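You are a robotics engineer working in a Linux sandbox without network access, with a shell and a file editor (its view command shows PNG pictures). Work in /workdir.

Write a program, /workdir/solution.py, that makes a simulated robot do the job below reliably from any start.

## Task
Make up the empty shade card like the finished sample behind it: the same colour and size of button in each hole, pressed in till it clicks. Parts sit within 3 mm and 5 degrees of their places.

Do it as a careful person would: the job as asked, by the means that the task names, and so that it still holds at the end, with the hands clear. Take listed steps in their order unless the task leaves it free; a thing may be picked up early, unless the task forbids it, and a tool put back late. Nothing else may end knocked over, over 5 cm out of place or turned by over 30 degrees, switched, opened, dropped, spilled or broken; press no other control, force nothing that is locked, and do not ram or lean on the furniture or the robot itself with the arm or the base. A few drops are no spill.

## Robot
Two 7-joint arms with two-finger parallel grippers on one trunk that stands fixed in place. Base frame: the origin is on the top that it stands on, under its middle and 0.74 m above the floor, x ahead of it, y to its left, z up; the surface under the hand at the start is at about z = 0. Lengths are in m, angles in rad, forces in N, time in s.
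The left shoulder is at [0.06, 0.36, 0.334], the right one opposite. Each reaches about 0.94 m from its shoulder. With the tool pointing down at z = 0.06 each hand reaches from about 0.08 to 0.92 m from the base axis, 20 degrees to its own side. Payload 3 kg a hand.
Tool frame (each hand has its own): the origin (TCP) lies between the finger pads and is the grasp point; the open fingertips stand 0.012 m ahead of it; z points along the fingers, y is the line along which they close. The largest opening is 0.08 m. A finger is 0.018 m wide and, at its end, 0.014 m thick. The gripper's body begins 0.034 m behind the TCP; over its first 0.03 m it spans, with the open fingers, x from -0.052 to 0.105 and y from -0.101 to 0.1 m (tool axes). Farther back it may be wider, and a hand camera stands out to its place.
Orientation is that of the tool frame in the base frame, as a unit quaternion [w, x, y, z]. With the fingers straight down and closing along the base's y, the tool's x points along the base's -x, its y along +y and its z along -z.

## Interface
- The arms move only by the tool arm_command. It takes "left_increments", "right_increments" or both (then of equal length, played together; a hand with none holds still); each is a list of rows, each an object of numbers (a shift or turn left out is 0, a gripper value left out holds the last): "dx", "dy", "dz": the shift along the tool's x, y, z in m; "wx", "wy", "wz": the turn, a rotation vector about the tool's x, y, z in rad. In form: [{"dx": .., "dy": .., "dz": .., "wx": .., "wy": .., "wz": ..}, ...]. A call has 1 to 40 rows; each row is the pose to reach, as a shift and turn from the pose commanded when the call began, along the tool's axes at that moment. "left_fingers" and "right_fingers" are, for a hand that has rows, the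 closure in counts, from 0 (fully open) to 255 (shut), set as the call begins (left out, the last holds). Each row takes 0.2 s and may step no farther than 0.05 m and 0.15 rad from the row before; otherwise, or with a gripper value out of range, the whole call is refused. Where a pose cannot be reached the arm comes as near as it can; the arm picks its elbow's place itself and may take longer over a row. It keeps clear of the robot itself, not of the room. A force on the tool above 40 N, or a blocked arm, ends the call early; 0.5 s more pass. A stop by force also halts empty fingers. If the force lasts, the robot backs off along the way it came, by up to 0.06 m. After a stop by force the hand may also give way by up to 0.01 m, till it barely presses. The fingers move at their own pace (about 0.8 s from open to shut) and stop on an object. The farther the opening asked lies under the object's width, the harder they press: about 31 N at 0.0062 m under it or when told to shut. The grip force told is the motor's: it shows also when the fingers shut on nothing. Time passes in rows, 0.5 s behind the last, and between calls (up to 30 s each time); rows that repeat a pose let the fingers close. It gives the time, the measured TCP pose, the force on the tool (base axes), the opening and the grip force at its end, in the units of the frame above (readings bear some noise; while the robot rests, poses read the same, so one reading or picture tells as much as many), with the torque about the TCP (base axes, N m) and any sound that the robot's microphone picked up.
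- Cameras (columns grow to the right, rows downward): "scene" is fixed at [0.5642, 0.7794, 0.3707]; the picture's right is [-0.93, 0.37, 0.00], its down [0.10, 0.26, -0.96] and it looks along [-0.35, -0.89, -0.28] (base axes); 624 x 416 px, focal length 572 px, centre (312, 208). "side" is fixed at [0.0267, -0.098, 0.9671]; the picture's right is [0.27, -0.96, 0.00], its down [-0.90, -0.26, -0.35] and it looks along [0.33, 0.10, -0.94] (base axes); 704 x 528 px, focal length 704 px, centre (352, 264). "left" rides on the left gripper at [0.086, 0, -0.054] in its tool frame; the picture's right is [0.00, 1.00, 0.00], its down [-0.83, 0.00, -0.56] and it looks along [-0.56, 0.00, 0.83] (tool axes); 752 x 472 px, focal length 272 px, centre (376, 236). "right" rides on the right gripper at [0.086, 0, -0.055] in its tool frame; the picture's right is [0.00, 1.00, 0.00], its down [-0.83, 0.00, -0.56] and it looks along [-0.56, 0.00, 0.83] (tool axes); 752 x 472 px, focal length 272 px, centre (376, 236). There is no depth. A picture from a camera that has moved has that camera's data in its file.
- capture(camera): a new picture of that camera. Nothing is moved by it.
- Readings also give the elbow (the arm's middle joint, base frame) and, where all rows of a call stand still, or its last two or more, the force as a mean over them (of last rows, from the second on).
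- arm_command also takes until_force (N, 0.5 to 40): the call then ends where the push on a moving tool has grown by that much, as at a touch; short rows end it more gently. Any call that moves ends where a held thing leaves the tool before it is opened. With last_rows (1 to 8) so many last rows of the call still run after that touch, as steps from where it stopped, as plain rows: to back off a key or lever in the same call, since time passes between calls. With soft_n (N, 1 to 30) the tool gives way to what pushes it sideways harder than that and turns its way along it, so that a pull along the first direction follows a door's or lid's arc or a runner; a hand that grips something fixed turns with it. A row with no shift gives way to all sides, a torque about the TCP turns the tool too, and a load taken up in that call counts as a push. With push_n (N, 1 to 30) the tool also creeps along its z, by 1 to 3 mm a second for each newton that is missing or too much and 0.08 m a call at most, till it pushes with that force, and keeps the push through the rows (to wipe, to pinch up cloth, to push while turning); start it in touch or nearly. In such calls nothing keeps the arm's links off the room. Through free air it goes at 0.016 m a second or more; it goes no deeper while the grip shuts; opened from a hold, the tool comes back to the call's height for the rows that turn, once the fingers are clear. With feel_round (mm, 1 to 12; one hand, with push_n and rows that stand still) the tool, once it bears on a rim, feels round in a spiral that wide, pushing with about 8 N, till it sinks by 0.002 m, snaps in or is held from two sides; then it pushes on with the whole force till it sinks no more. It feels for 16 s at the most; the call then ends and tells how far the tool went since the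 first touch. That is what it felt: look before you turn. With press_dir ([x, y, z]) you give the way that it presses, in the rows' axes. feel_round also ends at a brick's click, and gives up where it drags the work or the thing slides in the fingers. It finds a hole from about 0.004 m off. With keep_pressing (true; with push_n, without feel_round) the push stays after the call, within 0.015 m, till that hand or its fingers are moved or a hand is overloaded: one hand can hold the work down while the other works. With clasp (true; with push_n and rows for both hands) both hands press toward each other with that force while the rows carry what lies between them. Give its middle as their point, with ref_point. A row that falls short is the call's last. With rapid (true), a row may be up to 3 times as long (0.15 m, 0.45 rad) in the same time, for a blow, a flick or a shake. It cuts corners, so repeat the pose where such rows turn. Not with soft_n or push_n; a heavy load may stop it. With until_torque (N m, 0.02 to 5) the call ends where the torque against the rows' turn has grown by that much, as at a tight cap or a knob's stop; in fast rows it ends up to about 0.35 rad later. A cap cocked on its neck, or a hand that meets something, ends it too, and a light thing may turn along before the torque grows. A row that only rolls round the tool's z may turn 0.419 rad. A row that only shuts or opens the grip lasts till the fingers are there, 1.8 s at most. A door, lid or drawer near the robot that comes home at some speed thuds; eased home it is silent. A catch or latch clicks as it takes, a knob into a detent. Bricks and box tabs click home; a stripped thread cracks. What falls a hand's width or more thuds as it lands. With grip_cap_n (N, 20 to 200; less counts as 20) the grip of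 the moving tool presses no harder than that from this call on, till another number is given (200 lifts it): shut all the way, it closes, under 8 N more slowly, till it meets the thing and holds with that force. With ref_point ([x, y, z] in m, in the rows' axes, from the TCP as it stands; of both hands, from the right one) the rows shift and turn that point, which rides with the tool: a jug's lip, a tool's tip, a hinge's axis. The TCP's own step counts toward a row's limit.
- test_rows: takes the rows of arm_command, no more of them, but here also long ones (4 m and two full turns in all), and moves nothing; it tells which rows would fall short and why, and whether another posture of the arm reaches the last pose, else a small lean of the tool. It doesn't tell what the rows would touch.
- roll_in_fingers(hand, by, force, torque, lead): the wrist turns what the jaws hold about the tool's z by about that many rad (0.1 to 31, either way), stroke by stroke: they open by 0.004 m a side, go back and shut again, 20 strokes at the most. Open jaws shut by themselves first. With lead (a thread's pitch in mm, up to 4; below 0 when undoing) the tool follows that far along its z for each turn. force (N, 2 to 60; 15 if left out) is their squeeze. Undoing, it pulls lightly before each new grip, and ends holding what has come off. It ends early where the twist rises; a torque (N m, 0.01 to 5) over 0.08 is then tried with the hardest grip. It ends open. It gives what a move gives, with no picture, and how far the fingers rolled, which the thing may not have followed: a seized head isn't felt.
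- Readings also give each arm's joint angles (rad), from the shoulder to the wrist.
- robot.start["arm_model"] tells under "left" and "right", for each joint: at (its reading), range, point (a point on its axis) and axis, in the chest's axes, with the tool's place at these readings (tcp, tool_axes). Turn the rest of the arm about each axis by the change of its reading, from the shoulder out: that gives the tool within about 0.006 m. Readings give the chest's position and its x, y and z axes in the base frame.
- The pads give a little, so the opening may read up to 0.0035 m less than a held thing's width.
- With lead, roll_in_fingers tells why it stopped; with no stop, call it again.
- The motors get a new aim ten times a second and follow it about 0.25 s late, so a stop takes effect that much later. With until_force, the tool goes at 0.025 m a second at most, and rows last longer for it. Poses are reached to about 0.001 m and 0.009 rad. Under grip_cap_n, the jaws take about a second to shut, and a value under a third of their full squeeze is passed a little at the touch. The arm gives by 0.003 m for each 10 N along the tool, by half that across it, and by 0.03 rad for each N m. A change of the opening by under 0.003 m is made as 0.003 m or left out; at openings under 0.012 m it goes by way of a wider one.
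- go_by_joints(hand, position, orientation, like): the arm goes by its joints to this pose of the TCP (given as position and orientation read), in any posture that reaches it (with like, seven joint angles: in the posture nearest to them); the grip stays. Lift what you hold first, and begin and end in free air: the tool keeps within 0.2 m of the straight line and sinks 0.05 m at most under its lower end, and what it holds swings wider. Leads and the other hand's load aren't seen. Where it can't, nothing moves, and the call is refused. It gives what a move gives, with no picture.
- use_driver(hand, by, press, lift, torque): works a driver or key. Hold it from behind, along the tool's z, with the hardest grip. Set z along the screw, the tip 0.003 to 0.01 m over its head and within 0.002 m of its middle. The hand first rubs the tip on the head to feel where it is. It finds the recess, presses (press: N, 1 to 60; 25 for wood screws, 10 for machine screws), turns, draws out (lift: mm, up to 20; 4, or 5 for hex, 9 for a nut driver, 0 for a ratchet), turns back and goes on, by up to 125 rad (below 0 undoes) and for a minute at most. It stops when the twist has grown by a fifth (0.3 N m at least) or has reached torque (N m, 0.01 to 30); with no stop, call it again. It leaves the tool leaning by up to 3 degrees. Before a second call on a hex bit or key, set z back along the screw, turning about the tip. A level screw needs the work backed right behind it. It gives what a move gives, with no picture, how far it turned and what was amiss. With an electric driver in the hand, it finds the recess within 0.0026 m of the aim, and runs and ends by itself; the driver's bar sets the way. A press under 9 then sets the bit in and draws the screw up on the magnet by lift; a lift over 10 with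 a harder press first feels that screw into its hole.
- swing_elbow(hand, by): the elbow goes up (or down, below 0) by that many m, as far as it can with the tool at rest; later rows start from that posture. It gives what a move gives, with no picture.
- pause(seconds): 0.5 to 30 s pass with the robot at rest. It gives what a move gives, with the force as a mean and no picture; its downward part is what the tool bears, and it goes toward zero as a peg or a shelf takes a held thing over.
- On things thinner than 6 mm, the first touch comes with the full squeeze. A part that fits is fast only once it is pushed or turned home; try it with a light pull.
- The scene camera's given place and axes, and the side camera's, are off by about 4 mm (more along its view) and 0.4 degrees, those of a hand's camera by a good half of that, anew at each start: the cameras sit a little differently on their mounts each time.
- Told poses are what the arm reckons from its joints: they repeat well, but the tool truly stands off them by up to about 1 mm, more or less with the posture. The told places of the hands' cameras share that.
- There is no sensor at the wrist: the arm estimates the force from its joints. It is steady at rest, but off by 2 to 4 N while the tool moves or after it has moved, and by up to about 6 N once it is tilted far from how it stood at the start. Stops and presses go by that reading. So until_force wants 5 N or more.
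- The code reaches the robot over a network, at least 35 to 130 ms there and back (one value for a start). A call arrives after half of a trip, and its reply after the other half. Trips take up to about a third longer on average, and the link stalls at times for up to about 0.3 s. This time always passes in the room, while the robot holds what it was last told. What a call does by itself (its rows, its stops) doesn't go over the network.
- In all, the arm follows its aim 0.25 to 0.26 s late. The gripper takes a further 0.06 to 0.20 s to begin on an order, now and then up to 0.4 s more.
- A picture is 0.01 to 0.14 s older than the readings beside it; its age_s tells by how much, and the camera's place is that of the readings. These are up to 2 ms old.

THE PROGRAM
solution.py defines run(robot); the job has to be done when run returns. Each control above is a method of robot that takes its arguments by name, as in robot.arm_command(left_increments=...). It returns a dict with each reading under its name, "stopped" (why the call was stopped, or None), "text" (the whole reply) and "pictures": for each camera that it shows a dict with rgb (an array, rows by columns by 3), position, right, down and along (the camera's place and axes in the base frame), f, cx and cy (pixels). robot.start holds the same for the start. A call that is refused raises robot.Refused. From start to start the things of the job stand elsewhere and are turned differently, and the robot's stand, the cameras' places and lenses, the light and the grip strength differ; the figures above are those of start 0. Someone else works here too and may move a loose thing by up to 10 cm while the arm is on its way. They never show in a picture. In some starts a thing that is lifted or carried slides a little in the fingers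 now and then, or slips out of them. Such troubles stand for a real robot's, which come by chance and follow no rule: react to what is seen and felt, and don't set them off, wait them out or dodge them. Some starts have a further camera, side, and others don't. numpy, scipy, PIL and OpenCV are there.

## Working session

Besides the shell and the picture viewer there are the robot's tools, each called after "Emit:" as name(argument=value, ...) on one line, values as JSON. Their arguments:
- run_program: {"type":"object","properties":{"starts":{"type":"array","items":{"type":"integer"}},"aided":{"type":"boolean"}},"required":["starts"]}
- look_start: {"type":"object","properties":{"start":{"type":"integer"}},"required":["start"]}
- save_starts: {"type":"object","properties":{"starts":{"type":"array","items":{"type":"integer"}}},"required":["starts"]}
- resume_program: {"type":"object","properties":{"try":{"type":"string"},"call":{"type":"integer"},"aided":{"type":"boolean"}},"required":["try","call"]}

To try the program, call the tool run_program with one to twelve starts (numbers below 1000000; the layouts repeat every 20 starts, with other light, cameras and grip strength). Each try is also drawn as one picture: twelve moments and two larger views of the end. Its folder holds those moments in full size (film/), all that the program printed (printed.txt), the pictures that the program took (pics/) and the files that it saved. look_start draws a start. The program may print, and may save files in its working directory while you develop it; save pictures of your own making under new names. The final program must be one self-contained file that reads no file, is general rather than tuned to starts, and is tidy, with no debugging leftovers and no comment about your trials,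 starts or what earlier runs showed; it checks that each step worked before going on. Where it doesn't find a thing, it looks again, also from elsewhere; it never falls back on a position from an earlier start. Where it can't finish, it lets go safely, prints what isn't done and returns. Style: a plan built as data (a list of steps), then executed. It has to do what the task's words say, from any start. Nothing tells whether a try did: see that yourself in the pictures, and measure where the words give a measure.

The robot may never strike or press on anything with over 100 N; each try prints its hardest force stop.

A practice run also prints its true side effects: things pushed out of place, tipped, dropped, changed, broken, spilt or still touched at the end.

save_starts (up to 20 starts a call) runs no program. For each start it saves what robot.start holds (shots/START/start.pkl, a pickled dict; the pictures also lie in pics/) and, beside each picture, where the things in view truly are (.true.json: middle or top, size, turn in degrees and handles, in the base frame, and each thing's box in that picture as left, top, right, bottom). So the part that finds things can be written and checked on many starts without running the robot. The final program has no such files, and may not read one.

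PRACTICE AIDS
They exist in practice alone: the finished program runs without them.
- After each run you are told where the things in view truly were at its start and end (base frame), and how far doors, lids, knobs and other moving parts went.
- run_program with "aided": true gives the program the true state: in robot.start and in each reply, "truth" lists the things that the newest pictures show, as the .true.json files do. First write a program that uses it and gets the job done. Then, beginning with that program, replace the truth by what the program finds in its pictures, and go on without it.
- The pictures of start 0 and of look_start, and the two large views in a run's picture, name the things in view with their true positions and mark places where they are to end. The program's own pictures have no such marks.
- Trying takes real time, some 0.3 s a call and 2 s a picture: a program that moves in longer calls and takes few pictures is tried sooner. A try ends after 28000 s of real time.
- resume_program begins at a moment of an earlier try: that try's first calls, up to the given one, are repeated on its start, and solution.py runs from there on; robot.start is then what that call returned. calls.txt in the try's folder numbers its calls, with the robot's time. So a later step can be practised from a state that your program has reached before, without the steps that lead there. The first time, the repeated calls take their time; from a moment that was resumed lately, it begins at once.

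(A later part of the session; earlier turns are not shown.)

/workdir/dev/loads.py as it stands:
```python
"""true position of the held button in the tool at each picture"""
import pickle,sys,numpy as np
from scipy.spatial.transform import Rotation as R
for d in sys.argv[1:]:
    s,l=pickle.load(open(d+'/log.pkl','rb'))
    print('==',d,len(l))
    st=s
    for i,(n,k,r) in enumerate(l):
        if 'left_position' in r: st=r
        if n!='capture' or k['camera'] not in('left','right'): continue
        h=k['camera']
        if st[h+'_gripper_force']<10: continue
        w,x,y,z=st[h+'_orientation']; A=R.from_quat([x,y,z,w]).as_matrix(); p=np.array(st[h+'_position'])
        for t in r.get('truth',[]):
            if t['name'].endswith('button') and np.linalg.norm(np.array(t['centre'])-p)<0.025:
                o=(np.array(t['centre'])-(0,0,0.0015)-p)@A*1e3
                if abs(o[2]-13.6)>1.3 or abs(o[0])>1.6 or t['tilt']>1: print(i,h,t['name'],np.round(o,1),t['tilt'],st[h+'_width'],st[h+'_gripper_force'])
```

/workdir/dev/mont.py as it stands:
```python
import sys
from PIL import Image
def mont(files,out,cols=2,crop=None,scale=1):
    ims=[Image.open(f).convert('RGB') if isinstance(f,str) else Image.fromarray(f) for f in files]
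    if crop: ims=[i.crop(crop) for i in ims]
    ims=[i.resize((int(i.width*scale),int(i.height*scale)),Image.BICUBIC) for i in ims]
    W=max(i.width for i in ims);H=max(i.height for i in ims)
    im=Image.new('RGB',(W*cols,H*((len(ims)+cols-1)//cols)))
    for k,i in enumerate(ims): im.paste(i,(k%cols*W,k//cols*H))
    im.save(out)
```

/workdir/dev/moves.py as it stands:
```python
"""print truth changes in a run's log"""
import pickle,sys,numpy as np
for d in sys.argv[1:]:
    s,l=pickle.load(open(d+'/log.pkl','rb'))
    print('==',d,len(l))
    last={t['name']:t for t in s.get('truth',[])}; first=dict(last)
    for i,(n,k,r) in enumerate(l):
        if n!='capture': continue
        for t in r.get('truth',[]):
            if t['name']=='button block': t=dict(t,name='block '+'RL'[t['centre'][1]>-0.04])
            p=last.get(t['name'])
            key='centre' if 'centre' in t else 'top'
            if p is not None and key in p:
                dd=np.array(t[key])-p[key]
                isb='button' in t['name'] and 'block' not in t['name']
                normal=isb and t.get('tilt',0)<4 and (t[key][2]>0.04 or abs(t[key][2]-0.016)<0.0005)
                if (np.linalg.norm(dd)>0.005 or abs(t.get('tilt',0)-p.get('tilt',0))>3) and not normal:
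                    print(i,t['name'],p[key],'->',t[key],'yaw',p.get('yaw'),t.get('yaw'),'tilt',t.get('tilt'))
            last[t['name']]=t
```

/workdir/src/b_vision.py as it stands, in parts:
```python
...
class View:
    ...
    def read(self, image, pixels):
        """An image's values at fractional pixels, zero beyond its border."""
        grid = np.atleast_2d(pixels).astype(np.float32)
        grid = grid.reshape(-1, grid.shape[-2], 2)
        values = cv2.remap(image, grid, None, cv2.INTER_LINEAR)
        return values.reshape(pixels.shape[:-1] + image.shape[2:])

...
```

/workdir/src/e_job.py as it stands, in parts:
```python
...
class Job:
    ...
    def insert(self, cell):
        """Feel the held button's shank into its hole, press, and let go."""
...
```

Emit:
run_program(starts=[60,65,66,67,68,69,78], aided=true)

```text
start 60: the program ran to its end; ended at 252 s after 219 calls; force stops 0; side effects: none; picture: runs/010_start60/film.png
truly, at the start (base frame, m): empty shade card middle [0.296, -0.039, 0.007], turned -94.0 degrees; large teal button middle [0.306, 0.259, 0.014], turned 67.0 degrees; medium orange button middle [0.357, 0.237, 0.014], turned 67.0 degrees; large purple button middle [0.408, 0.214, 0.014], turned 67.0 degrees; small purple button middle [0.46, 0.192, 0.014], turned 67.0 degrees; medium pink button middle [0.283, 0.205, 0.014], turned 67.0 degrees; large pink button middle [0.386, 0.161, 0.014], turned 67.0 degrees; medium purple button middle [0.437, 0.139, 0.014], turned 67.0 degrees; medium teal button middle [0.2, -0.208, 0.014], turned 76.0 degrees; small pink button middle [0.363, -0.248, 0.014], turned 76.0 degrees; small teal button middle [0.186, -0.264, 0.014], turned 76.0 degrees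; large orange button middle [0.24, -0.278, 0.014], turned 76.0 degrees; small orange button middle [0.295, -0.291, 0.014], turned 76.0 degrees; orange button pot middle [0.455, -0.39, 0.021], turned -90.0 degrees; finished sample card middle [0.556, -0.082, 0.091], turned -99.0 degrees; small black button middle [0.309, -0.234, 0.014], turned 76.0 degrees
truly, at the end (base frame, m): empty shade card middle [0.297, -0.037, 0.007], turned -95.0 degrees; large teal button middle [0.234, -0.014, 0.016], turned 53.0 degrees; medium orange button middle [0.274, -0.113, 0.016], turned 30.0 degrees; large purple button middle [0.231, -0.061, 0.016], turned 20.0 degrees; small purple button middle [0.324, -0.069, 0.016], turned 29.0 degrees; medium pink button middle [0.285, 0.031, 0.016], turned 47.0 degrees; large pink button middle [0.238, 0.034, 0.016], turned 36.0 degrees; medium purple button middle [0.278, -0.065, 0.016], turned 42.0 degrees; medium teal button middle [0.281, -0.017, 0.016], turned 178.0 degrees; small pink button middle [0.332, 0.027, 0.016], turned 54.0 degrees; small teal button middle [0.328, -0.021, 0.016], turned 168.0 degrees; large orange button middle [0.227, -0.109, 0.016], turned 139.0 degrees; small orange button middle [0.321, -0.117, 0.016], turned 84.0 degrees

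start 65: the program ran to its end; ended at 257 s after 217 calls; force stops 2, the hardest at 40 N; side effects: shade orange medium is still touched; picture: runs/010_start65/film.png
truly, at the start (base frame, m): empty shade card middle [0.263, -0.071, 0.007], turned -90.0 degrees; large teal button middle [0.143, 0.151, 0.014], turned 101.0 degrees; medium orange button middle [0.198, 0.162, 0.014], turned 101.0 degrees; large purple button middle [0.253, 0.172, 0.014], turned 101.0 degrees; small purple button middle [0.308, 0.183, 0.014], turned 101.0 degrees; medium pink button middle [0.154, 0.094, 0.014], turned 101.0 degrees; large pink button middle [0.264, 0.116, 0.014], turned 101.0 degrees; medium purple button middle [0.319, 0.126, 0.014], turned 101.0 degrees; medium teal button middle [0.266, -0.245, 0.014], turned 96.0 degrees; small pink button middle [0.433, -0.226, 0.014], turned 96.0 degrees; small teal button middle [0.273, -0.303, 0.014], turned 96.0 degrees; large orange button middle [0.329, -0.296, 0.014], turned 96.0 degrees; small orange button middle [0.384, -0.29, 0.014], turned 96.0 degrees; finished sample card middle [0.529, -0.058, 0.091], turned -97.0 degrees; small black button middle [0.378, -0.233, 0.014], turned 96.0 degrees; orange button pot middle [0.405, -0.39, 0.021], turned -90.0 degrees
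truly, at the end (base frame, m): empty shade card middle [0.262, -0.07, 0.007], turned -90.0 degrees; large teal button middle [0.198, -0.052, 0.016], turned 137.0 degrees; medium orange button middle [0.397, -0.13, 0.25], turned 29.0 degrees; large purple button middle [0.198, -0.1, 0.016], turned 85.0 degrees; small purple button middle [0.292, -0.1, 0.016], turned 74.0 degrees; medium pink button middle [0.245, -0.004, 0.016], turned -175.0 degrees; large pink button middle [0.198, -0.004, 0.016], turned 108.0 degrees; medium purple button middle [0.245, -0.1, 0.016], turned 75.0 degrees; medium teal button middle [0.245, -0.052, 0.016], turned 94.0 degrees; small pink button middle [0.434, -0.226, 0.014], turned 96.0 degrees; small teal button middle [0.292, -0.052, 0.016], turned 160.0 degrees; large orange button middle [0.198, -0.148, 0.016], turned 90.0 degrees; small orange button middle [0.292, -0.148, 0.016], turned 95.0 degrees; finished sample card middle [0.529, -0.058, 0.091], turned -97.0 degrees; small black button middle [0.378, -0.232, 0.014], turned 96.0 degrees; large black button middle [0.322, -0.238, 0.014], turned 96.0 degrees
fill [4] the fingers did not close on a medium button
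fill [7] the card is no longer where it was
fill [7] the card is no longer where it was
fill [7] the card is no longer where it was

start 66: the program ran to its end; ended at 302 s after 262 calls; force stops 0; side effects: none; picture: runs/010_start66/film.png
truly, at the start (base frame, m): empty shade card middle [0.298, -0.038, 0.007], turned -91.0 degrees; large teal button middle [0.295, 0.223, 0.014], turned 79.0 degrees; medium orange button middle [0.35, 0.212, 0.014], turned 79.0 degrees; large purple button middle [0.405, 0.201, 0.014], turned 79.0 degrees; small purple button middle [0.46, 0.191, 0.014], turned 79.0 degrees; medium pink button middle [0.284, 0.166, 0.014], turned 79.0 degrees; large pink button middle [0.394, 0.144, 0.014], turned 79.0 degrees; medium purple button middle [0.449, 0.134, 0.014], turned 79.0 degrees; medium teal button middle [0.157, -0.214, 0.014], turned 99.0 degrees; small pink button middle [0.323, -0.189, 0.014], turned 99.0 degrees; small teal button middle [0.166, -0.271, 0.014], turned 99.0 degrees; large orange button middle [0.221, -0.263, 0.014], turned 99.0 degrees; small orange button middle [0.276, -0.254, 0.014], turned 99.0 degrees; finished sample card middle [0.566, -0.108, 0.091], turned -97.0 degrees; orange button pot middle [0.455, -0.39, 0.021], turned -90.0 degrees; teal button pot middle [0.37, -0.39, 0.021], turned -90.0 degrees
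truly, at the end (base frame, m): empty shade card middle [0.299, -0.039, 0.007], turned -91.0 degrees; large teal button middle [0.235, -0.02, 0.016], turned 43.0 degrees; medium orange button middle [0.28, -0.117, 0.016], turned 49.0 degrees; large purple button middle [0.234, -0.068, 0.016], turned 33.0 degrees; small purple button middle [0.328, -0.07, 0.016], turned 43.0 degrees; medium pink button middle [0.283, 0.027, 0.016], turned 64.0 degrees; large pink button middle [0.236, 0.028, 0.016], turned 50.0 degrees; medium purple button middle [0.281, -0.069, 0.016], turned 54.0 degrees; medium teal button middle [0.282, -0.021, 0.016], turned 171.0 degrees; small pink button middle [0.33, 0.026, 0.016], turned 113.0 degrees; small teal button middle [0.329, -0.022, 0.016], turned 177.0 degrees; large orange button middle [0.233, -0.116, 0.016], turned 172.0 degrees; small orange button middle [0.327, -0.118, 0.016], turned 107.0 degrees

start 67: the program ran to its end; ended at 264 s after 242 calls; force stops 0; side effects: none; picture: runs/010_start67/film.png
truly, at the start (base frame, m): empty shade card middle [0.297, -0.054, 0.007], turned -85.0 degrees; large teal button middle [0.327, 0.212, 0.014], turned 76.0 degrees; medium orange button middle [0.381, 0.198, 0.014], turned 76.0 degrees; large purple button middle [0.436, 0.184, 0.014], turned 76.0 degrees; small purple button middle [0.49, 0.17, 0.014], turned 76.0 degrees; medium pink button middle [0.313, 0.156, 0.014], turned 76.0 degrees; large pink button middle [0.421, 0.128, 0.014], turned 76.0 degrees; medium purple button middle [0.475, 0.114, 0.014], turned 76.0 degrees; medium teal button middle [0.168, -0.233, 0.014], turned 90.0 degrees; small pink button middle [0.336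, -0.234, 0.014], turned 90.0 degrees; small teal button middle [0.167, -0.291, 0.014], turned 90.0 degrees; large orange button middle [0.223, -0.292, 0.014], turned 90.0 degrees; small orange button middle [0.279, -0.292, 0.014], turned 90.0 degrees; orange button pot middle [0.455, -0.39, 0.021], turned -90.0 degrees; leaflet middle [0.629, -0.58, 0.133], turned -90.0 degrees; teal button pot middle [0.37, -0.39, 0.021], turned -90.0 degrees
truly, at the end (base frame, m): empty shade card middle [0.295, -0.051, 0.007], turned -86.0 degrees; large teal button middle [0.23, -0.038, 0.016], turned 37.0 degrees; medium orange button middle [0.284, -0.13, 0.016], turned 54.0 degrees; large purple button middle [0.234, -0.086, 0.016], turned 32.0 degrees; small purple button middle [0.327, -0.079, 0.016], turned 50.0 degrees; medium pink button middle [0.273, 0.013, 0.016], turned 66.0 degrees; large pink button middle [0.226, 0.01, 0.016], turned 44.0 degrees; medium purple button middle [0.281, -0.082, 0.016], turned 78.0 degrees; medium teal button middle [0.277, -0.035, 0.016], turned -174.0 degrees; small pink button middle [0.32, 0.017, 0.016], turned 102.0 degrees; small teal button middle [0.324, -0.031, 0.016], turned 167.0 degrees; large orange button middle [0.237, -0.134, 0.016], turned 173.0 degrees; small orange button middle [0.331, -0.127, 0.016], turned 101.0 degrees

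start 68: the program ran to its end; ended at 228 s after 183 calls; force stops 0; side effects: shade teal large is still touched; picture: runs/010_start68/film.png
truly, at the start (base frame, m): empty shade card middle [0.311, 0.003, 0.007], turned -98.0 degrees; large teal button middle [0.182, 0.267, 0.014], turned 95.0 degrees; medium orange button middle [0.238, 0.272, 0.014], turned 95.0 degrees; large purple button middle [0.293, 0.278, 0.014], turned 95.0 degrees; small purple button middle [0.349, 0.283, 0.014], turned 95.0 degrees; medium pink button middle [0.187, 0.209, 0.014], turned 95.0 degrees; large pink button middle [0.299, 0.22, 0.014], turned 95.0 degrees; medium purple button middle [0.354, 0.225, 0.014], turned 95.0 degrees; medium teal button middle [0.211, -0.21, 0.014], turned 101.0 degrees; small pink button middle [0.376, -0.179, 0.014], turned 101.0 degrees; small teal button middle [0.222, -0.267, 0.014], turned 101.0 degrees; large orange button middle [0.277, -0.257, 0.014], turned 101.0 degrees; small orange button middle [0.332, -0.246, 0.014], turned 101.0 degrees; finished sample card middle [0.551, 0.001, 0.091], turned -74.0 degrees; orange button pot middle [0.455, -0.34, 0.021], turned -90.0 degrees; small black button middle [0.321, -0.189, 0.014], turned 101.0 degrees
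truly, at the end (base frame, m): empty shade card middle [0.309, 0.001, 0.007], turned -98.0 degrees; large teal button middle [0.396, -0.131, 0.248], turned -58.0 degrees; medium orange button middle [0.237, 0.272, 0.014], turned 96.0 degrees; large purple button middle [0.241, -0.019, 0.016], turned 70.0 degrees; small purple button middle [0.334, -0.032, 0.016], turned 55.0 degrees; medium pink button middle [0.187, 0.209, 0.014], turned 96.0 degrees; large pink button middle [0.255, 0.076, 0.016], turned 70.0 degrees; medium purple button middle [0.288, -0.026, 0.016], turned 61.0 degrees; medium teal button middle [0.294, 0.022, 0.016], turned -162.0 degrees; small pink button middle [0.348, 0.063, 0.016], turned 131.0 degrees; small teal button middle [0.341, 0.015, 0.016], turned -149.0 degrees; large orange button middle [0.235, -0.067, 0.016], turned 103.0 degrees; small orange button middle [0.328, -0.08, 0.016], turned 108.0 degrees; small black button middle [0.321, -0.189, 0.014], turned 100.0 degrees; finished sample card middle [0.551, 0.001, 0.091], turned -74.0 degrees; large black button middle [0.266, -0.199, 0.014], turned 101.0 degrees
fill [9] the card is no longer where it was
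fill [9] the card is no longer where it was
fill [9] the card is no longer where it was

start 69: the program ran to its end; ended at 243 s after 210 calls; force stops 1, the hardest at 40 N; side effects: none; picture: runs/010_start69/film.png
truly, at the start (base frame, m): empty shade card middle [0.28, -0.011, 0.007], turned 93.0 degrees; large teal button middle [0.173, 0.206, 0.014], turned 88.0 degrees; medium orange button middle [0.229, 0.204, 0.014], turned 88.0 degrees; large purple button middle [0.285, 0.202, 0.014], turned 88.0 degrees; small purple button middle [0.341, 0.2, 0.014], turned 88.0 degrees; medium pink button middle [0.171, 0.148, 0.014], turned 88.0 degrees; large pink button middle [0.283, 0.144, 0.014], turned 88.0 degrees; medium purple button middle [0.339, 0.142, 0.014], turned 88.0 degrees; medium teal button middle [0.151, -0.178, 0.014], turned 78.0 degrees; small pink button middle [0.315, -0.213, 0.014], turned 78.0 degrees; small teal button middle [0.139, -0.235, 0.014], turned 78.0 degrees; large orange button middle [0.193, -0.247, 0.014], turned 78.0 degrees; small orange button middle [0.248, -0.258, 0.014], turned 78.0 degrees; orange button pot middle [0.405, -0.34, 0.021], turned -90.0 degrees; leaflet middle [0.579, -0.53, 0.133], turned -90.0 degrees; finished sample card middle [0.533, -0.025, 0.091], turned -93.0 degrees
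truly, at the end (base frame, m): empty shade card middle [0.281, -0.012, 0.007], turned 92.0 degrees; large teal button middle [0.345, -0.028, 0.016], turned 7.0 degrees; medium orange button middle [0.295, 0.066, 0.016], turned 49.0 degrees; large purple button middle [0.344, 0.02, 0.016], turned 72.0 degrees; small purple button middle [0.25, 0.017, 0.016], turned 58.0 degrees; medium pink button middle [0.3, -0.078, 0.016], turned 60.0 degrees; large pink button middle [0.347, -0.076, 0.016], turned 92.0 degrees; medium purple button middle [0.297, 0.018, 0.016], turned 78.0 degrees; medium teal button middle [0.298, -0.03, 0.016], turned 117.0 degrees; small pink button middle [0.253, -0.079, 0.016], turned 78.0 degrees; small teal button middle [0.251, -0.031, 0.016], turned 131.0 degrees; large orange button middle [0.342, 0.068, 0.016], turned 160.0 degrees; small orange button middle [0.248, 0.064, 0.016], turned 135.0 degrees

start 78: the program ran to its end; ended at 297 s after 272 calls; force stops 0; side effects: none; picture: runs/010_start78/film.png
truly, at the start (base frame, m): empty shade card middle [0.341, -0.066, 0.007], turned -84.0 degrees; large teal button middle [0.32, 0.202, 0.014], turned 104.0 degrees; medium orange button middle [0.375, 0.215, 0.014], turned 104.0 degrees; large purple button middle [0.429, 0.229, 0.014], turned 104.0 degrees; small purple button middle [0.483, 0.242, 0.014], turned 104.0 degrees; medium pink button middle [0.334, 0.146, 0.014], turned 104.0 degrees; large pink button middle [0.443, 0.172, 0.014], turned 104.0 degrees; medium purple button middle [0.497, 0.186, 0.014], turned 104.0 degrees; medium teal button middle [0.184, -0.259, 0.014], turned 89.0 degrees; small pink button middle [0.352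, -0.262, 0.014], turned 89.0 degrees; small teal button middle [0.183, -0.317, 0.014], turned 89.0 degrees; large orange button middle [0.239, -0.318, 0.014], turned 89.0 degrees; small orange button middle [0.295, -0.319, 0.014], turned 89.0 degrees; finished sample card middle [0.585, -0.067, 0.091], turned -81.0 degrees; leaflet middle [0.629, -0.58, 0.133], turned -90.0 degrees; orange button pot middle [0.455, -0.39, 0.021], turned -90.0 degrees
truly, at the end (base frame, m): empty shade card middle [0.341, -0.065, 0.007], turned -85.0 degrees; large teal button middle [0.275, -0.053, 0.016], turned 72.0 degrees; medium orange button middle [0.331, -0.144, 0.016], turned 84.0 degrees; large purple button middle [0.28, -0.101, 0.016], turned 59.0 degrees; small purple button middle [0.373, -0.092, 0.016], turned 65.0 degrees; medium pink button middle [0.317, -0.001, 0.016], turned 96.0 degrees; large pink button middle [0.271, -0.005, 0.016], turned 69.0 degrees; medium purple button middle [0.327, -0.097, 0.017], turned 82.0 degrees; medium teal button middle [0.322, -0.048, 0.016], turned -173.0 degrees; small pink button middle [0.364, 0.004, 0.016], turned 104.0 degrees; small teal button middle [0.369, -0.044, 0.016], turned -178.0 degrees; large orange button middle [0.284, -0.148, 0.016], turned -167.0 degrees; small orange button middle [0.378, -0.139, 0.016], turned 112.0 degrees
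fill [6] the button slipped out of the fingers
fill [6] the medium purple button is not in sight
fill [6] the medium purple button is not in sight
```

```bash
cd /workdir; python3 dev/moves.py runs/010_* | grep -v '0.017\] yaw'; python3 dev/loads.py runs/010_*; grep -h -e 'draw' -e ' test' runs/010*/debug.txt | cut -c1-200; echo; grep -h -e '] press' runs/010*/debug.txt | awk '{print $3,$4,$NF}' | sort | uniq -c;  grep -h '] top' runs/010*/debug.txt | awk '{print $3,$NF}' | sort | uniq -c; grep -B6 -m2 TROUBLE runs/010_start65/debug.txt | cut -c1-170;  grep -B3 -m1 TROUBLE runs/010_start68/debug.txt | cut -c1-170; grep -B3 -m1 TROUBLE runs/010_start78/debug.txt | cut -c1-170; grep -B1 limit runs/010*/debug.txt | cut -c1-170
```

```text
== runs/010_start60 219
== runs/010_start65 217
201 medium orange button [0.244, -0.15, 0.049] -> [0.396, -0.129, 0.25] yaw 76.0 29.0 tilt 23
208 medium orange button [0.244, -0.148, 0.05] -> [0.396, -0.131, 0.25] yaw 76.0 29.0 tilt 23
215 medium orange button [0.244, -0.147, 0.05] -> [0.397, -0.13, 0.25] yaw 76.0 29.0 tilt 23
== runs/010_start66 262
229 small teal button [0.167, -0.272, 0.014] -> [0.202, -0.248, 0.014] yaw 99.0 86.0 tilt 0
229 small black button [0.268, -0.197, 0.014] -> [0.317, -0.198, 0.014] yaw 99.0 85.0 tilt 0
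229 large black button [0.213, -0.206, 0.014] -> [0.262, -0.193, 0.014] yaw 99.0 99.0 tilt 0
232 block R [0.245, -0.23, 0.006] -> [0.287, -0.225, 0.006] yaw -81.0 -95.0 tilt 0
254 small black button [0.317, -0.198, 0.014] -> [0.273, -0.199, 0.014] yaw 85.0 97.0 tilt 0
254 block R [0.287, -0.225, 0.006] -> [0.248, -0.231, 0.006] yaw -95.0 -82.0 tilt 0
== runs/010_start67 242
209 small teal button [0.168, -0.291, 0.014] -> [0.217, -0.265, 0.014] yaw 90.0 78.0 tilt 0
209 small black button [0.28, -0.234, 0.014] -> [0.341, -0.234, 0.014] yaw 90.0 90.0 tilt 0
209 large black button [0.224, -0.234, 0.014] -> [0.285, -0.222, 0.014] yaw 90.0 78.0 tilt 0
212 block R [0.252, -0.263, 0.006] -> [0.306, -0.256, 0.006] yaw -90.0 -103.0 tilt 0
234 small black button [0.34, -0.234, 0.014] -> [0.281, -0.234, 0.014] yaw 90.0 90.0 tilt 0
234 large black button [0.284, -0.222, 0.014] -> [0.226, -0.234, 0.014] yaw 78.0 90.0 tilt 0
== runs/010_start68 183
167 large teal button [0.248, 0.027, 0.05] -> [0.394, -0.13, 0.248] yaw -6.0 -58.0 tilt 36
174 large teal button [0.247, 0.026, 0.05] -> [0.395, -0.13, 0.248] yaw -6.0 -58.0 tilt 36
181 large teal button [0.248, 0.026, 0.05] -> [0.396, -0.131, 0.247] yaw -6.0 -58.0 tilt 36
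== runs/010_start69 210
== runs/010_start78 272
239 small teal button [0.183, -0.317, 0.014] -> [0.222, -0.289, 0.014] yaw 89.0 81.0 tilt 0
239 small black button [0.296, -0.261, 0.014] -> [0.343, -0.248, 0.014] yaw 89.0 89.0 tilt 0
239 large black button [0.24, -0.26, 0.014] -> [0.287, -0.241, 0.014] yaw 89.0 82.0 tilt 0
242 block R [0.267, -0.289, 0.006] -> [0.31, -0.273, 0.006] yaw -91.0 -99.0 tilt 0
264 small black button [0.343, -0.248, 0.014] -> [0.295, -0.262, 0.014] yaw 89.0 88.0 tilt 0
264 large black button [0.287, -0.241, 0.014] -> [0.24, -0.261, 0.014] yaw 82.0 89.0 tilt 0
== runs/010_start60 219
66 left large purple button [ 0.1 -0.6 11.9] 0 0.0269 24.6
79 left large pink button [ 1.8  0.4 12.5] 0 0.0266 24.9
92 left medium orange button [ 1.4 -0.  11.7] 2 0.0218 24.8
105 left medium purple button [-0.6 -0.3 12.3] 0 0.0218 24.4
118 left medium teal button [-0.2 -0.5 12.2] 0 0.0218 24.6
131 left small orange button [-0.2 -0.3 12.2] 0 0.0169 24.8
144 left small purple button [-0.5  0.6 11.4] 2 0.0169 24.7
176 left small pink button [ 0.3  0.4 12.1] 2 0.017 25.1
192 right large teal button [ 0.8 -0.  11.8] 1 0.0269 25.1
205 right medium pink button [-1.4  0.3 12.3] 0 0.0217 25.5
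== runs/010_start65 217
76 left medium purple button [-0.1  0.  11.8] 0 0.0219 27.1
111 left medium pink button [-0.   0.5 11.7] 2 0.0219 26.6
130 left small orange button [-1.6 -0.4 12.8] 0 0.0167 26.9
143 left small purple button [-0.4 -0.3 11.6] 0 0.0167 27.1
172 right large purple button [-0.7 -0.2 11.9] 0 0.0268 27.1
198 right medium orange button [ 0.4 -1.3 12.1] 1 0.0219 26.7
201 right medium orange button [-0.7  0.1 11.7] 23 0.0219 27.2
208 right medium orange button [-1.2 -1.1 12.8] 23 0.0217 26.9
215 right medium orange button [-1.8  0.1 12.2] 23 0.0217 26.6
== runs/010_start66 262
50 left large orange button [-1.3  0.1 11.5] 0 0.0266 28.9
67 left large purple button [ 0.2  0.2 16. ] 0 0.0264 28.7
93 left large pink button [-0.2  0.4 11.6] 0 0.0268 29.6
106 left medium orange button [ 0.8  0.  12.2] 0 0.0218 28.9
187 left small orange button [-0.1  0.3 12.7] 3 0.0168 28.8
200 left small purple button [ 0.3 -0.7 12.1] 0 0.0168 29.0
== runs/010_start67 242
74 left large teal button [ 1.9 -0.2 12.3] 1 0.0267 28.0
154 left medium pink button [ 1.7 -0.4 12.9] 0 0.0216 28.6
167 left small orange button [ 1.2  0.2 12.4] 2 0.0168 28.4
193 left small pink button [ 0.9 -0.2 11.9] 0 0.0166 28.5
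== runs/010_start68 183
44 left large orange button [-1.6  0.1 11.6] 1 0.0266 39.1
57 left large pink button [-1.8 -0.4 12.3] 0 0.0266 39.4
70 left medium purple button [-1.6  0.4 12. ] 0 0.0216 38.8
83 left medium teal button [-0.1 -0.4 12.2] 0 0.0213 38.8
109 left small purple button [-2.2  0.1 13.4] 0 0.0165 38.9
167 right large teal button [-1.3 -0.4 14.8] 36 0.0266 39.5
174 right large teal button [-1.9 -0.  14.2] 36 0.0266 38.9
178 right large teal button [-0.3 -0.7 14.2] 2 0.0266 38.9
181 right large teal button [-2.2 -0.7 14.6] 36 0.0264 38.9
== runs/010_start69 210
50 left large orange button [-0.1 -0.2 12.2] 0 0.0264 43.8
63 left large purple button [-0.   0.3 11.9] 0 0.0265 44.0
76 left large pink button [ 0.6 -0.7 12.3] 0 0.0264 43.6
89 left medium purple button [-0.9  0.2 11.8] 1 0.0216 44.1
115 left small orange button [ 0.2  0.1 11.5] 0 0.0167 44.5
128 left small purple button [ 0.1 -0.1 12.2] 1 0.0167 43.9
174 right large teal button [-0.6 -0.8 16.3] 0 0.0262 43.4
187 right medium orange button [-0.6 -0.8 12. ] 3 0.0217 43.4
200 right medium pink button [ 0.2 -0.3 12.1] 1 0.0216 43.6
== runs/010_start78 272
57 left large purple button [-0.7 -0.2 12.3] 0 0.0266 40.9
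100 left medium orange button [-0.4  0.3 12.1] 0 0.0216 40.7
113 left medium purple button [-1.4 -0.3 11.8] 2 0.0216 40.4
[124]    test left hand would fall short: row 4 (row 4: the arm would meet the other arm; short by 0.005 m and 0.035 rad; another posture of the arm reaches the las
[125]    test left hand would fall short: row 6 (row 6: the arm would meet the other arm; short by 0.004 m and 0.0 rad; another posture of the arm reaches the last 
[126]    test left hand would fall short: row 6 (row 6: the arm would meet the other arm; short by 0.006 m and 0.0 rad; another posture of the arm reaches the last 
[127]    test left hand would fall short: row 6 (row 6: the arm would meet the other arm; short by 0.008 m and 0.0 rad; another posture of the arm reaches the last 
[128]    test left hand would fall short: row 5, 6, 7 (row 5: the arm would meet the other arm; short by 0.013 m and 0.087 rad; another posture of the arm reaches t
[129]    test left hand would fall short: row 4 (row 4: the arm would meet the other arm; short by 0.004 m and 0.017 rad; another posture of the arm reaches the las
[130]    test left hand would fall short: row 6 (row 6: the arm would meet the other arm; short by 0.004 m and 0.0 rad; another posture of the arm reaches the last 
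[131]    test left hand would fall short: row 6 (row 6: the arm would meet the other arm; short by 0.006 m and 0.0 rad; another posture of the arm reaches the last 
[132]    test left hand would fall short: row 6 (row 6: the arm would meet the other arm; short by 0.008 m and 0.0 rad; another posture of the arm reaches the last 
[133]    test left hand would fall short: row 5, 6, 7 (row 5: the arm would meet the other arm; short by 0.013 m and 0.07 rad; another posture of the arm reaches th
[134]    test left hand would fall short: row 4 (row 4: the arm would meet the other arm; short by 0.005 m and 0.035 rad; another posture of the arm reaches the las
[135]    test left hand would fall short: row 6 (row 6: the arm would meet the other arm; short by 0.004 m and 0.0 rad; another posture of the arm reaches the last 
[136]    test left hand would fall short: row 6 (row 6: the arm would meet the other arm; short by 0.006 m and 0.0 rad; another posture of the arm reaches the last 
[137]    test left hand would fall short: row 6 (row 6: the arm would meet the other arm; short by 0.009 m and 0.0 rad; another posture of the arm reaches the last 
[138]    test left hand would fall short: row 5, 6, 7 (row 5: the arm would meet the other arm; short by 0.013 m and 0.087 rad; another posture of the arm reaches t
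[139]    test left hand would fall short: row 4 (row 4: the arm would meet the other arm; short by 0.004 m and 0.017 rad; another posture of the arm reaches the las
[140]    test left hand would fall short: row 6 (row 6: the arm would meet the other arm; short by 0.004 m and 0.0 rad; another posture of the arm reaches the last 
[141]    test left hand would fall short: row 6 (row 6: the arm would meet the other arm; short by 0.006 m and 0.0 rad; another posture of the arm reaches the last 
[142]    test left hand would fall short: row 6 (row 6: the arm would meet the other arm; short by 0.009 m and 0.0 rad; another posture of the arm reaches the last 
[143]    test left hand would fall short: row 5, 6, 7 (row 5: the arm would meet the other arm; short by 0.013 m and 0.07 rad; another posture of the arm reaches th
[144]    test left hand would fall short: row 4 (row 4: the arm would meet the other arm; short by 0.004 m and 0.035 rad; another posture of the arm reaches the las
[145]    test left hand would fall short: row 6 (row 6: the arm would meet the other arm; short by 0.004 m and 0.0 rad; another posture of the arm reaches the last 
[146]    test left hand would fall short: row 6 (row 6: the arm would meet the other arm; short by 0.006 m and 0.0 rad; another posture of the arm reaches the last 
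[147]    test left hand would fall short: row 6 (row 6: the arm would meet the other arm; short by 0.009 m and 0.0 rad; another posture of the arm reaches the last 
[148]    test left hand would fall short: row 5, 6, 7 (row 5: the arm would meet the other arm; short by 0.014 m and 0.105 rad; another posture of the arm reaches t
[226] draw [0.048 0.013] [0.048 0.012] [array([0.385, 0.205, 3.038]), array([ 0.284, -0.225, -0.094])]
[230] drawn [[0.374, 0.181, 2.946], [0.287, -0.225, 3.055]]
[251] draw [-0.048 -0.012] [-0.048 -0.012] [array([0.363, 0.155, 2.844]), array([ 0.247, -0.231,  3.298])]
[255] drawn [[0.287, -0.225, 3.055], [0.374, 0.18, 2.945]]
[118]    test left hand would fall short: row 4 (row 4: the arm would meet the other arm; short by 0.016 m and 0.122 rad; another posture of the arm reaches the las
[119]    test left hand would fall short: row 6 (row 6: the arm would meet the other arm; short by 0.016 m and 0.0 rad; another posture of the arm reaches the last 
[120]    test left hand would fall short: row 6, 7 (row 6: the arm would meet the other arm; short by 0.026 m and 0.0 rad; another posture of the arm reaches the la
[121]    test left hand would fall short: row 6, 7 (row 6: the arm would meet the other arm; short by 0.039 m and 0.0 rad; another posture of the arm reaches the la
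[122]    test left hand would fall short: row 5, 6, 7 (row 5: the arm would meet the other arm; short by 0.027 m and 0.227 rad; another posture of the arm reaches t
[123]    test left hand would fall short: row 5 (row 5: the arm would meet the other arm; short by 0.016 m and 0.14 rad; another posture of the arm reaches the last
[124]    test left hand would fall short: row 7 (row 7: the arm would meet the other arm; short by 0.016 m and 0.0 rad; another posture of the arm reaches the last 
[125]    test left hand would fall short: row 7, 8 (row 7: the arm would meet the other arm; short by 0.026 m and 0.0 rad; another posture of the arm reaches the la
[126]    test left hand would fall short: row 7, 8 (row 7: the arm would meet the other arm; short by 0.039 m and 0.0 rad; another posture of the arm reaches the la
[127]    test left hand would fall short: row 6, 7, 8 (row 6: the arm would meet the other arm; short by 0.027 m and 0.227 rad; another posture of the arm reaches t
[128]    test left hand would fall short: row 4 (row 4: the arm would meet the other arm; short by 0.017 m and 0.122 rad; another posture of the arm reaches the las
[129]    test left hand would fall short: row 6 (row 6: the arm would meet the other arm; short by 0.016 m and 0.0 rad; another posture of the arm reaches the last 
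[130]    test left hand would fall short: row 6, 7 (row 6: the arm would meet the other arm; short by 0.026 m and 0.0 rad; another posture of the arm reaches the la
[131]    test left hand would fall short: row 6, 7 (row 6: the arm would meet the other arm; short by 0.039 m and 0.0 rad; another posture of the arm reaches the la
[132]    test left hand would fall short: row 5, 6, 7 (row 5: the arm would meet the other arm; short by 0.027 m and 0.192 rad; another posture of the arm reaches t
[206] draw [0.06 0.  ] [ 0.059 -0.   ] [array([ 0.303, -0.257,  2.915]), array([0.409, 0.176, 3.018])]
[210] drawn [[0.402, 0.166, 2.895], [0.308, -0.256, 2.912]]
[231] draw [-0.059  0.   ] [-0.06 -0.  ] [array([0.398, 0.153, 2.756]), array([ 0.253, -0.263,  3.116])]
[235] drawn [[0.402, 0.166, 2.893], [0.253, -0.264, 3.142]]
[236] draw [0.048 0.013] [0.048 0.013] [array([0.414, 0.217, 0.334]), array([ 0.311, -0.273,  2.985])]
[240] drawn [[0.409, 0.196, 0.241], [0.31, -0.274, 2.988]]
[261] draw [-0.048 -0.013] [-0.048 -0.013] [array([0.404, 0.174, 0.144]), array([ 0.266, -0.291,  3.119])]
[265] drawn [[0.409, 0.196, 0.24], [0.265, -0.29, 3.115]]

      6 (-1.5, 0) True
     12 (0, 0) False
     67 (0, 0) True
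      6 (1.5, 0) False
      2 12 True
[92]    -> 106.6 stopped in row 9 (left hand): the force on the tool changed by as much as was asked; the commanded pose now li snap
[92] press (0, 0) [-0.5  0.3 -0.6] True
[93] STEP fill [4]
[97] rims [np.float64(0.24), np.float64(0.4), np.float64(0.36)]
[97] seen left [ 0.15  0.1   0.02 -2.43  0.  ] pink medium [-0.  -0.5 -0. ]
[100]    -> 118.1 stopped in row 1 (left hand): the force on the tool passed its limit at 40 N (the readings are from after the  None
[101] TROUBLE the fingers did not close on a medium button
--
[188]    -> 226.9 stopped in row 7 (right hand): the force on the tool changed by as much as was asked; the commanded pose now l snap
[188] press (0, 0) [-0.1 -0.3  0.1] True
[189] STEP fill [7]
[193] rims [np.float64(0.27), np.float64(0.39), np.float64(0.36)]
[193] seen right [0.2  0.16 0.02 1.31 0.  ] orange medium [-2.4 -0.5 -0. ]
[199] card 4 5 0.58
[202] TROUBLE the card is no longer where it was
[159] rims [np.float64(0.3), np.float64(0.32), np.float64(0.45)]
[159] seen right [ 0.18  0.27  0.03  2.58 -0.2 ] teal large [ 1.2 -3.2 -0. ]
[165] card 7 9 0.5636363636363636
[168] TROUBLE the card is no longer where it was
[114] DATA {'pick': [0.3270098508110951, -0.09827631446700313, 0.04934450997065988], 'hand': [0.3273340756447375, -0.09857146541212344, 0.0490006204491346], 'name': 'medi
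[116]    -> 130.1 stopped in row 1 (left hand): the held thing left the tool; the commanded pose is now the measured one None
[116] press (0, 0) [ 0.7 -0.1 11.8] False
[117] TROUBLE the button slipped out of the fingers
runs/010_start65/debug.txt-[97] seen left [ 0.15  0.1   0.02 -2.43  0.  ] pink medium [-0.  -0.5 -0. ]
runs/010_start65/debug.txt:[100]    -> 118.1 stopped in row 1 (left hand): the force on the tool passed its limit at 40 N (the readings are from after the  None
--
runs/010_start65/debug.txt-[119] seen left [ 0.25 -0.    0.03 -0.8   0.  ] pink medium [-0.5  0.6  0. ]
runs/010_start65/debug.txt:[121]    -> 142.1 stopped in row 6 (left hand): the force on the tool passed its limit at 40 N (the readings are from after the  snap
--
runs/010_start69/debug.txt-[118] press (0, 0) [-0.3  0.1 -0.1] False
runs/010_start69/debug.txt:[119]    -> 135.4 stopped in row 1 (left hand): the force on the tool passed its limit at 40 N (the readings are from after the  snap
```

```bash
cd /workdir && grep -h -B9 '] top' runs/010*/debug.txt | grep -v -e DATA -e HOLE| cut -c1-150; grep -h 'press.*False' runs/010*/debug.txt; cat > dev/acc.py <<'E'
import pickle,sys,re,numpy as np
from numpy import array
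CELLS = np.array([(-0.066+.048*c, 0.028-.047*r) for r in range(3) for c in range(4)])
E=[]
for d in sys.argv[1:]:
    s,l=pickle.load(open(d+'/log.pkl','rb')); L=open(d+'/debug.txt').read().split('\n')
    for k,line in enumerate(L):
        if ' HOLE ' in line: h=eval(line.split('HOLE')[1])
        if ' DATA ' in line:
            i=int(line[1:line.index(']')]); D=eval(line.split('DATA')[1]); T={t['name']:t for t in l[i-1][2]['truth']}
            if D['name'] not in T or 'empty shade card' not in T: continue
            c=T['empty shade card']; a=np.radians(c['yaw']); R=lambda a:np.array([[np.cos(a),-np.sin(a)],[np.sin(a),np.cos(a)]])
            th=R(a)@CELLS[h['cell']]+c['centre'][:2]; tb=np.array(T[D['name']]['centre'][:2]); Q=R(D['yaw'])
            nxt=[x for x in L[k:k+4] if '] press' in x]
            row=np.r_[(h['hole']-th)@Q,(D['pick'][:2]-tb)@Q,(D['hand'][:2]-tb)@Q,D['pick'][2]-D['hand'][2]]*1e3
            ok=nxt and float(nxt[0].split('[')[2].split(']')[0].split()[-1])<3
            if not ok or abs(row[-1])>2.2: print(d[-2:],i,np.round(row,1),ok)
            if abs(row[-1])<2.2: E.append(row)
E=np.array(E); np.set_printoptions(precision=2,suppress=True)
print(E.mean(0),E.std(0))
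for w in (0,.25,.5,.75,1):
    e=E[:,:2]-(w*E[:,2:4]+(1-w)*E[:,4:6]); print('pick weight',w,e.mean(0),e.std(0))
E
python3 dev/acc.py runs/010_*; python3 - <<'E'
import pickle,sys; sys.path.insert(0,'dev')
from mont import mont
a=pickle.load(open('runs/010_start65/log.pkl','rb'))[1]; b=pickle.load(open('runs/010_start68/log.pkl','rb'))[1]
P=lambda e:list(e[2]['pictures'].values())[0]['rgb']
mont([P(a[198]),P(b[164]),P(a[96]),P(b[158])],'dev/a.png')
for i in range(97,101): print(a[i][0],{k:a[i][2].get(k) for k in ('left_position','left_contact_force','left_width','left_gripper_force')})
c=pickle.load(open('runs/010_start69/log.pkl','rb'))[1]
for i in range(116,120): print(c[i][0],{k:c[i][2].get(k) for k in ('left_position','left_contact_force','left_width','left_gripper_force')})
E
```

```text
[145] eyelet [ 0.32 -0.07  0.03 -1.02  0.  ] [ 0.3 -0.3]
[145] load 0.3 [ 0.  -0.2 -0.9] [ 0.2  0.  12.5]
[147]    -> 167.5 stopped in row 9 (left hand): the force on the tool changed by as much as was asked; the commanded pose now li None
[147] press (0, 0) [-0.2 -0.   1.7] False
[152] rims [np.float64(0.35), np.float64(0.32), np.float64(0.34)]
[152] seen left [ 0.32 -0.07  0.03 -1.02  0.  ] purple small [1.1 0.8 0. ]
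[154]    -> 174.2 stopped in row 6 (left hand): the force on the tool changed by as much as was asked; the commanded pose now li snap
[154] top 12 [ 0.4 -0.1 -0.8] True
--
[112] eyelet [ 0.25 -0.    0.03 -0.95  0.  ] [-0.4  0.3]
[112] load 0.47 [0.  0.1 0.4] [ 0.2 -0.  12.6]
[114]    -> 135.6 stopped in row 8 (left hand): the force on the tool changed by as much as was asked; the commanded pose now li None
[114] press (0, 0) [0.  0.2 0. ] False
[119] rims [np.float64(0.27), np.float64(0.47), np.float64(0.37)]
[119] seen left [ 0.25 -0.    0.03 -0.8   0.  ] pink medium [-0.5  0.6  0. ]
[121]    -> 142.1 stopped in row 6 (left hand): the force on the tool passed its limit at 40 N (the readings are from after the  snap
[121] top 12 [-0.  -0.6 -0.4] True
[147] press (0, 0) [-0.2 -0.   1.7] False
[208] press (0, 0) [0.7 0.2 7.9] False
[210] press (1.5, 0) [0.5 1.1 8. ] False
[114] press (0, 0) [0.  0.2 0. ] False
[53] press (0, 0) [ 0.1 -0.2  5.6] False
[55] press (1.5, 0) [ 1.2 -1.7  7.6] False
[83] press (0, 0) [ 0.8  0.1 -0.9] False
[160] press (0, 0) [-0.1  0.1  6.3] False
[162] press (1.5, 0) [ 1.8 -0.9  7.7] False
[47] press (0, 0) [ 0.1 -0.2  5.2] False
[49] press (1.5, 0) [ 0.3 -1.3  6.2] False
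[77] press (0, 0) [ 0.   0.3 -0.3] False
[118] press (0, 0) [-0.3  0.1 -0.1] False
[144] press (0, 0) [0.3 0.2 4.5] False
[146] press (1.5, 0) [ 0.2 -2.2  7.3] False
[60] press (0, 0) [-0.1 -0.2  5.9] False
[62] press (1.5, 0) [ 0.8 -1.8  7.6] False
[116] press (0, 0) [ 0.7 -0.1 11.8] False
60 206 [ 3.1 -2.1 -1.2 -0.2  0.2 -0.3  1.1] False
66 51 [ 1.3  3.2 -1.2  0.6 -0.2  0.6  0.8] False
66 68 [ 0.6  3.   0.1  1.  -5.6  1.  -4.8] True
66 158 [ 2.   2.  -1.3  0.5 -0.5  0.5  0.4] False
67 45 [ 0.3  1.7 -0.4  1.   0.1  1.   0.3] False
69 142 [-1.  -1.4 -1.3  0.7  0.1  0.7  0.7] False
69 175 [-1.6  2.9 -0.2  1.4 -5.6  1.5 -4.4] True
78 58 [-0.8  1.5 -1.3 -0.   0.1 -0.   1.1] False
78 114 [ 0.7  1.3 -1.2 -0.1 -0.8 -0.1  0.3] False
[ 0.69  1.12 -0.23  0.11 -0.45  0.1  -0.18] [1.05 1.4  0.86 0.62 0.88 0.62 0.64]
pick weight 0 [1.14 1.01] [1.15 1.42]
pick weight 0.25 [1.08 1.01] [1.09 1.42]
pick weight 0.5 [1.03 1.01] [1.08 1.42]
pick weight 0.75 [0.97 1.01] [1.1  1.42]
pick weight 1 [0.92 1.01] [1.16 1.42]
arm_command {'left_position': [0.1546, 0.0942, 0.042], 'left_contact_force': [-2.1, 0.1, 0.8], 'left_width': 0.0369, 'left_gripper_force': 0.0}
arm_command {'left_position': [0.1542, 0.0944, 0.0244], 'left_contact_force': [-0.7, 0.4, -0.2], 'left_width': 0.0369, 'left_gripper_force': 0.1}
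arm_command {'left_position': [0.1542, 0.0944, 0.0241], 'left_contact_force': [-0.7, 1.1, 0.0], 'left_width': 0.0317, 'left_gripper_force': 0.0}
arm_command {'left_position': [0.1543, 0.0944, 0.0241], 'left_contact_force': [-1.5, 1.1, 0.2], 'left_width': 0.0367, 'left_gripper_force': 0.1}
arm_command {'left_position': [0.248, 0.064, 0.0375], 'left_contact_force': [1.5, -1.6, -1.1], 'left_width': 0.0167, 'left_gripper_force': 44.4}
arm_command {'left_position': [0.2478, 0.0638, 0.0262], 'left_contact_force': [2.6, -1.3, -1.3], 'left_width': 0.0166, 'left_gripper_force': 44.3}
arm_command {'left_position': [0.2479, 0.0638, 0.0262], 'left_contact_force': [1.9, -1.8, -0.8], 'left_width': 0.0217, 'left_gripper_force': 0.1}
test_rows {'left_position': None, 'left_contact_force': None, 'left_width': None, 'left_gripper_force': None}
```

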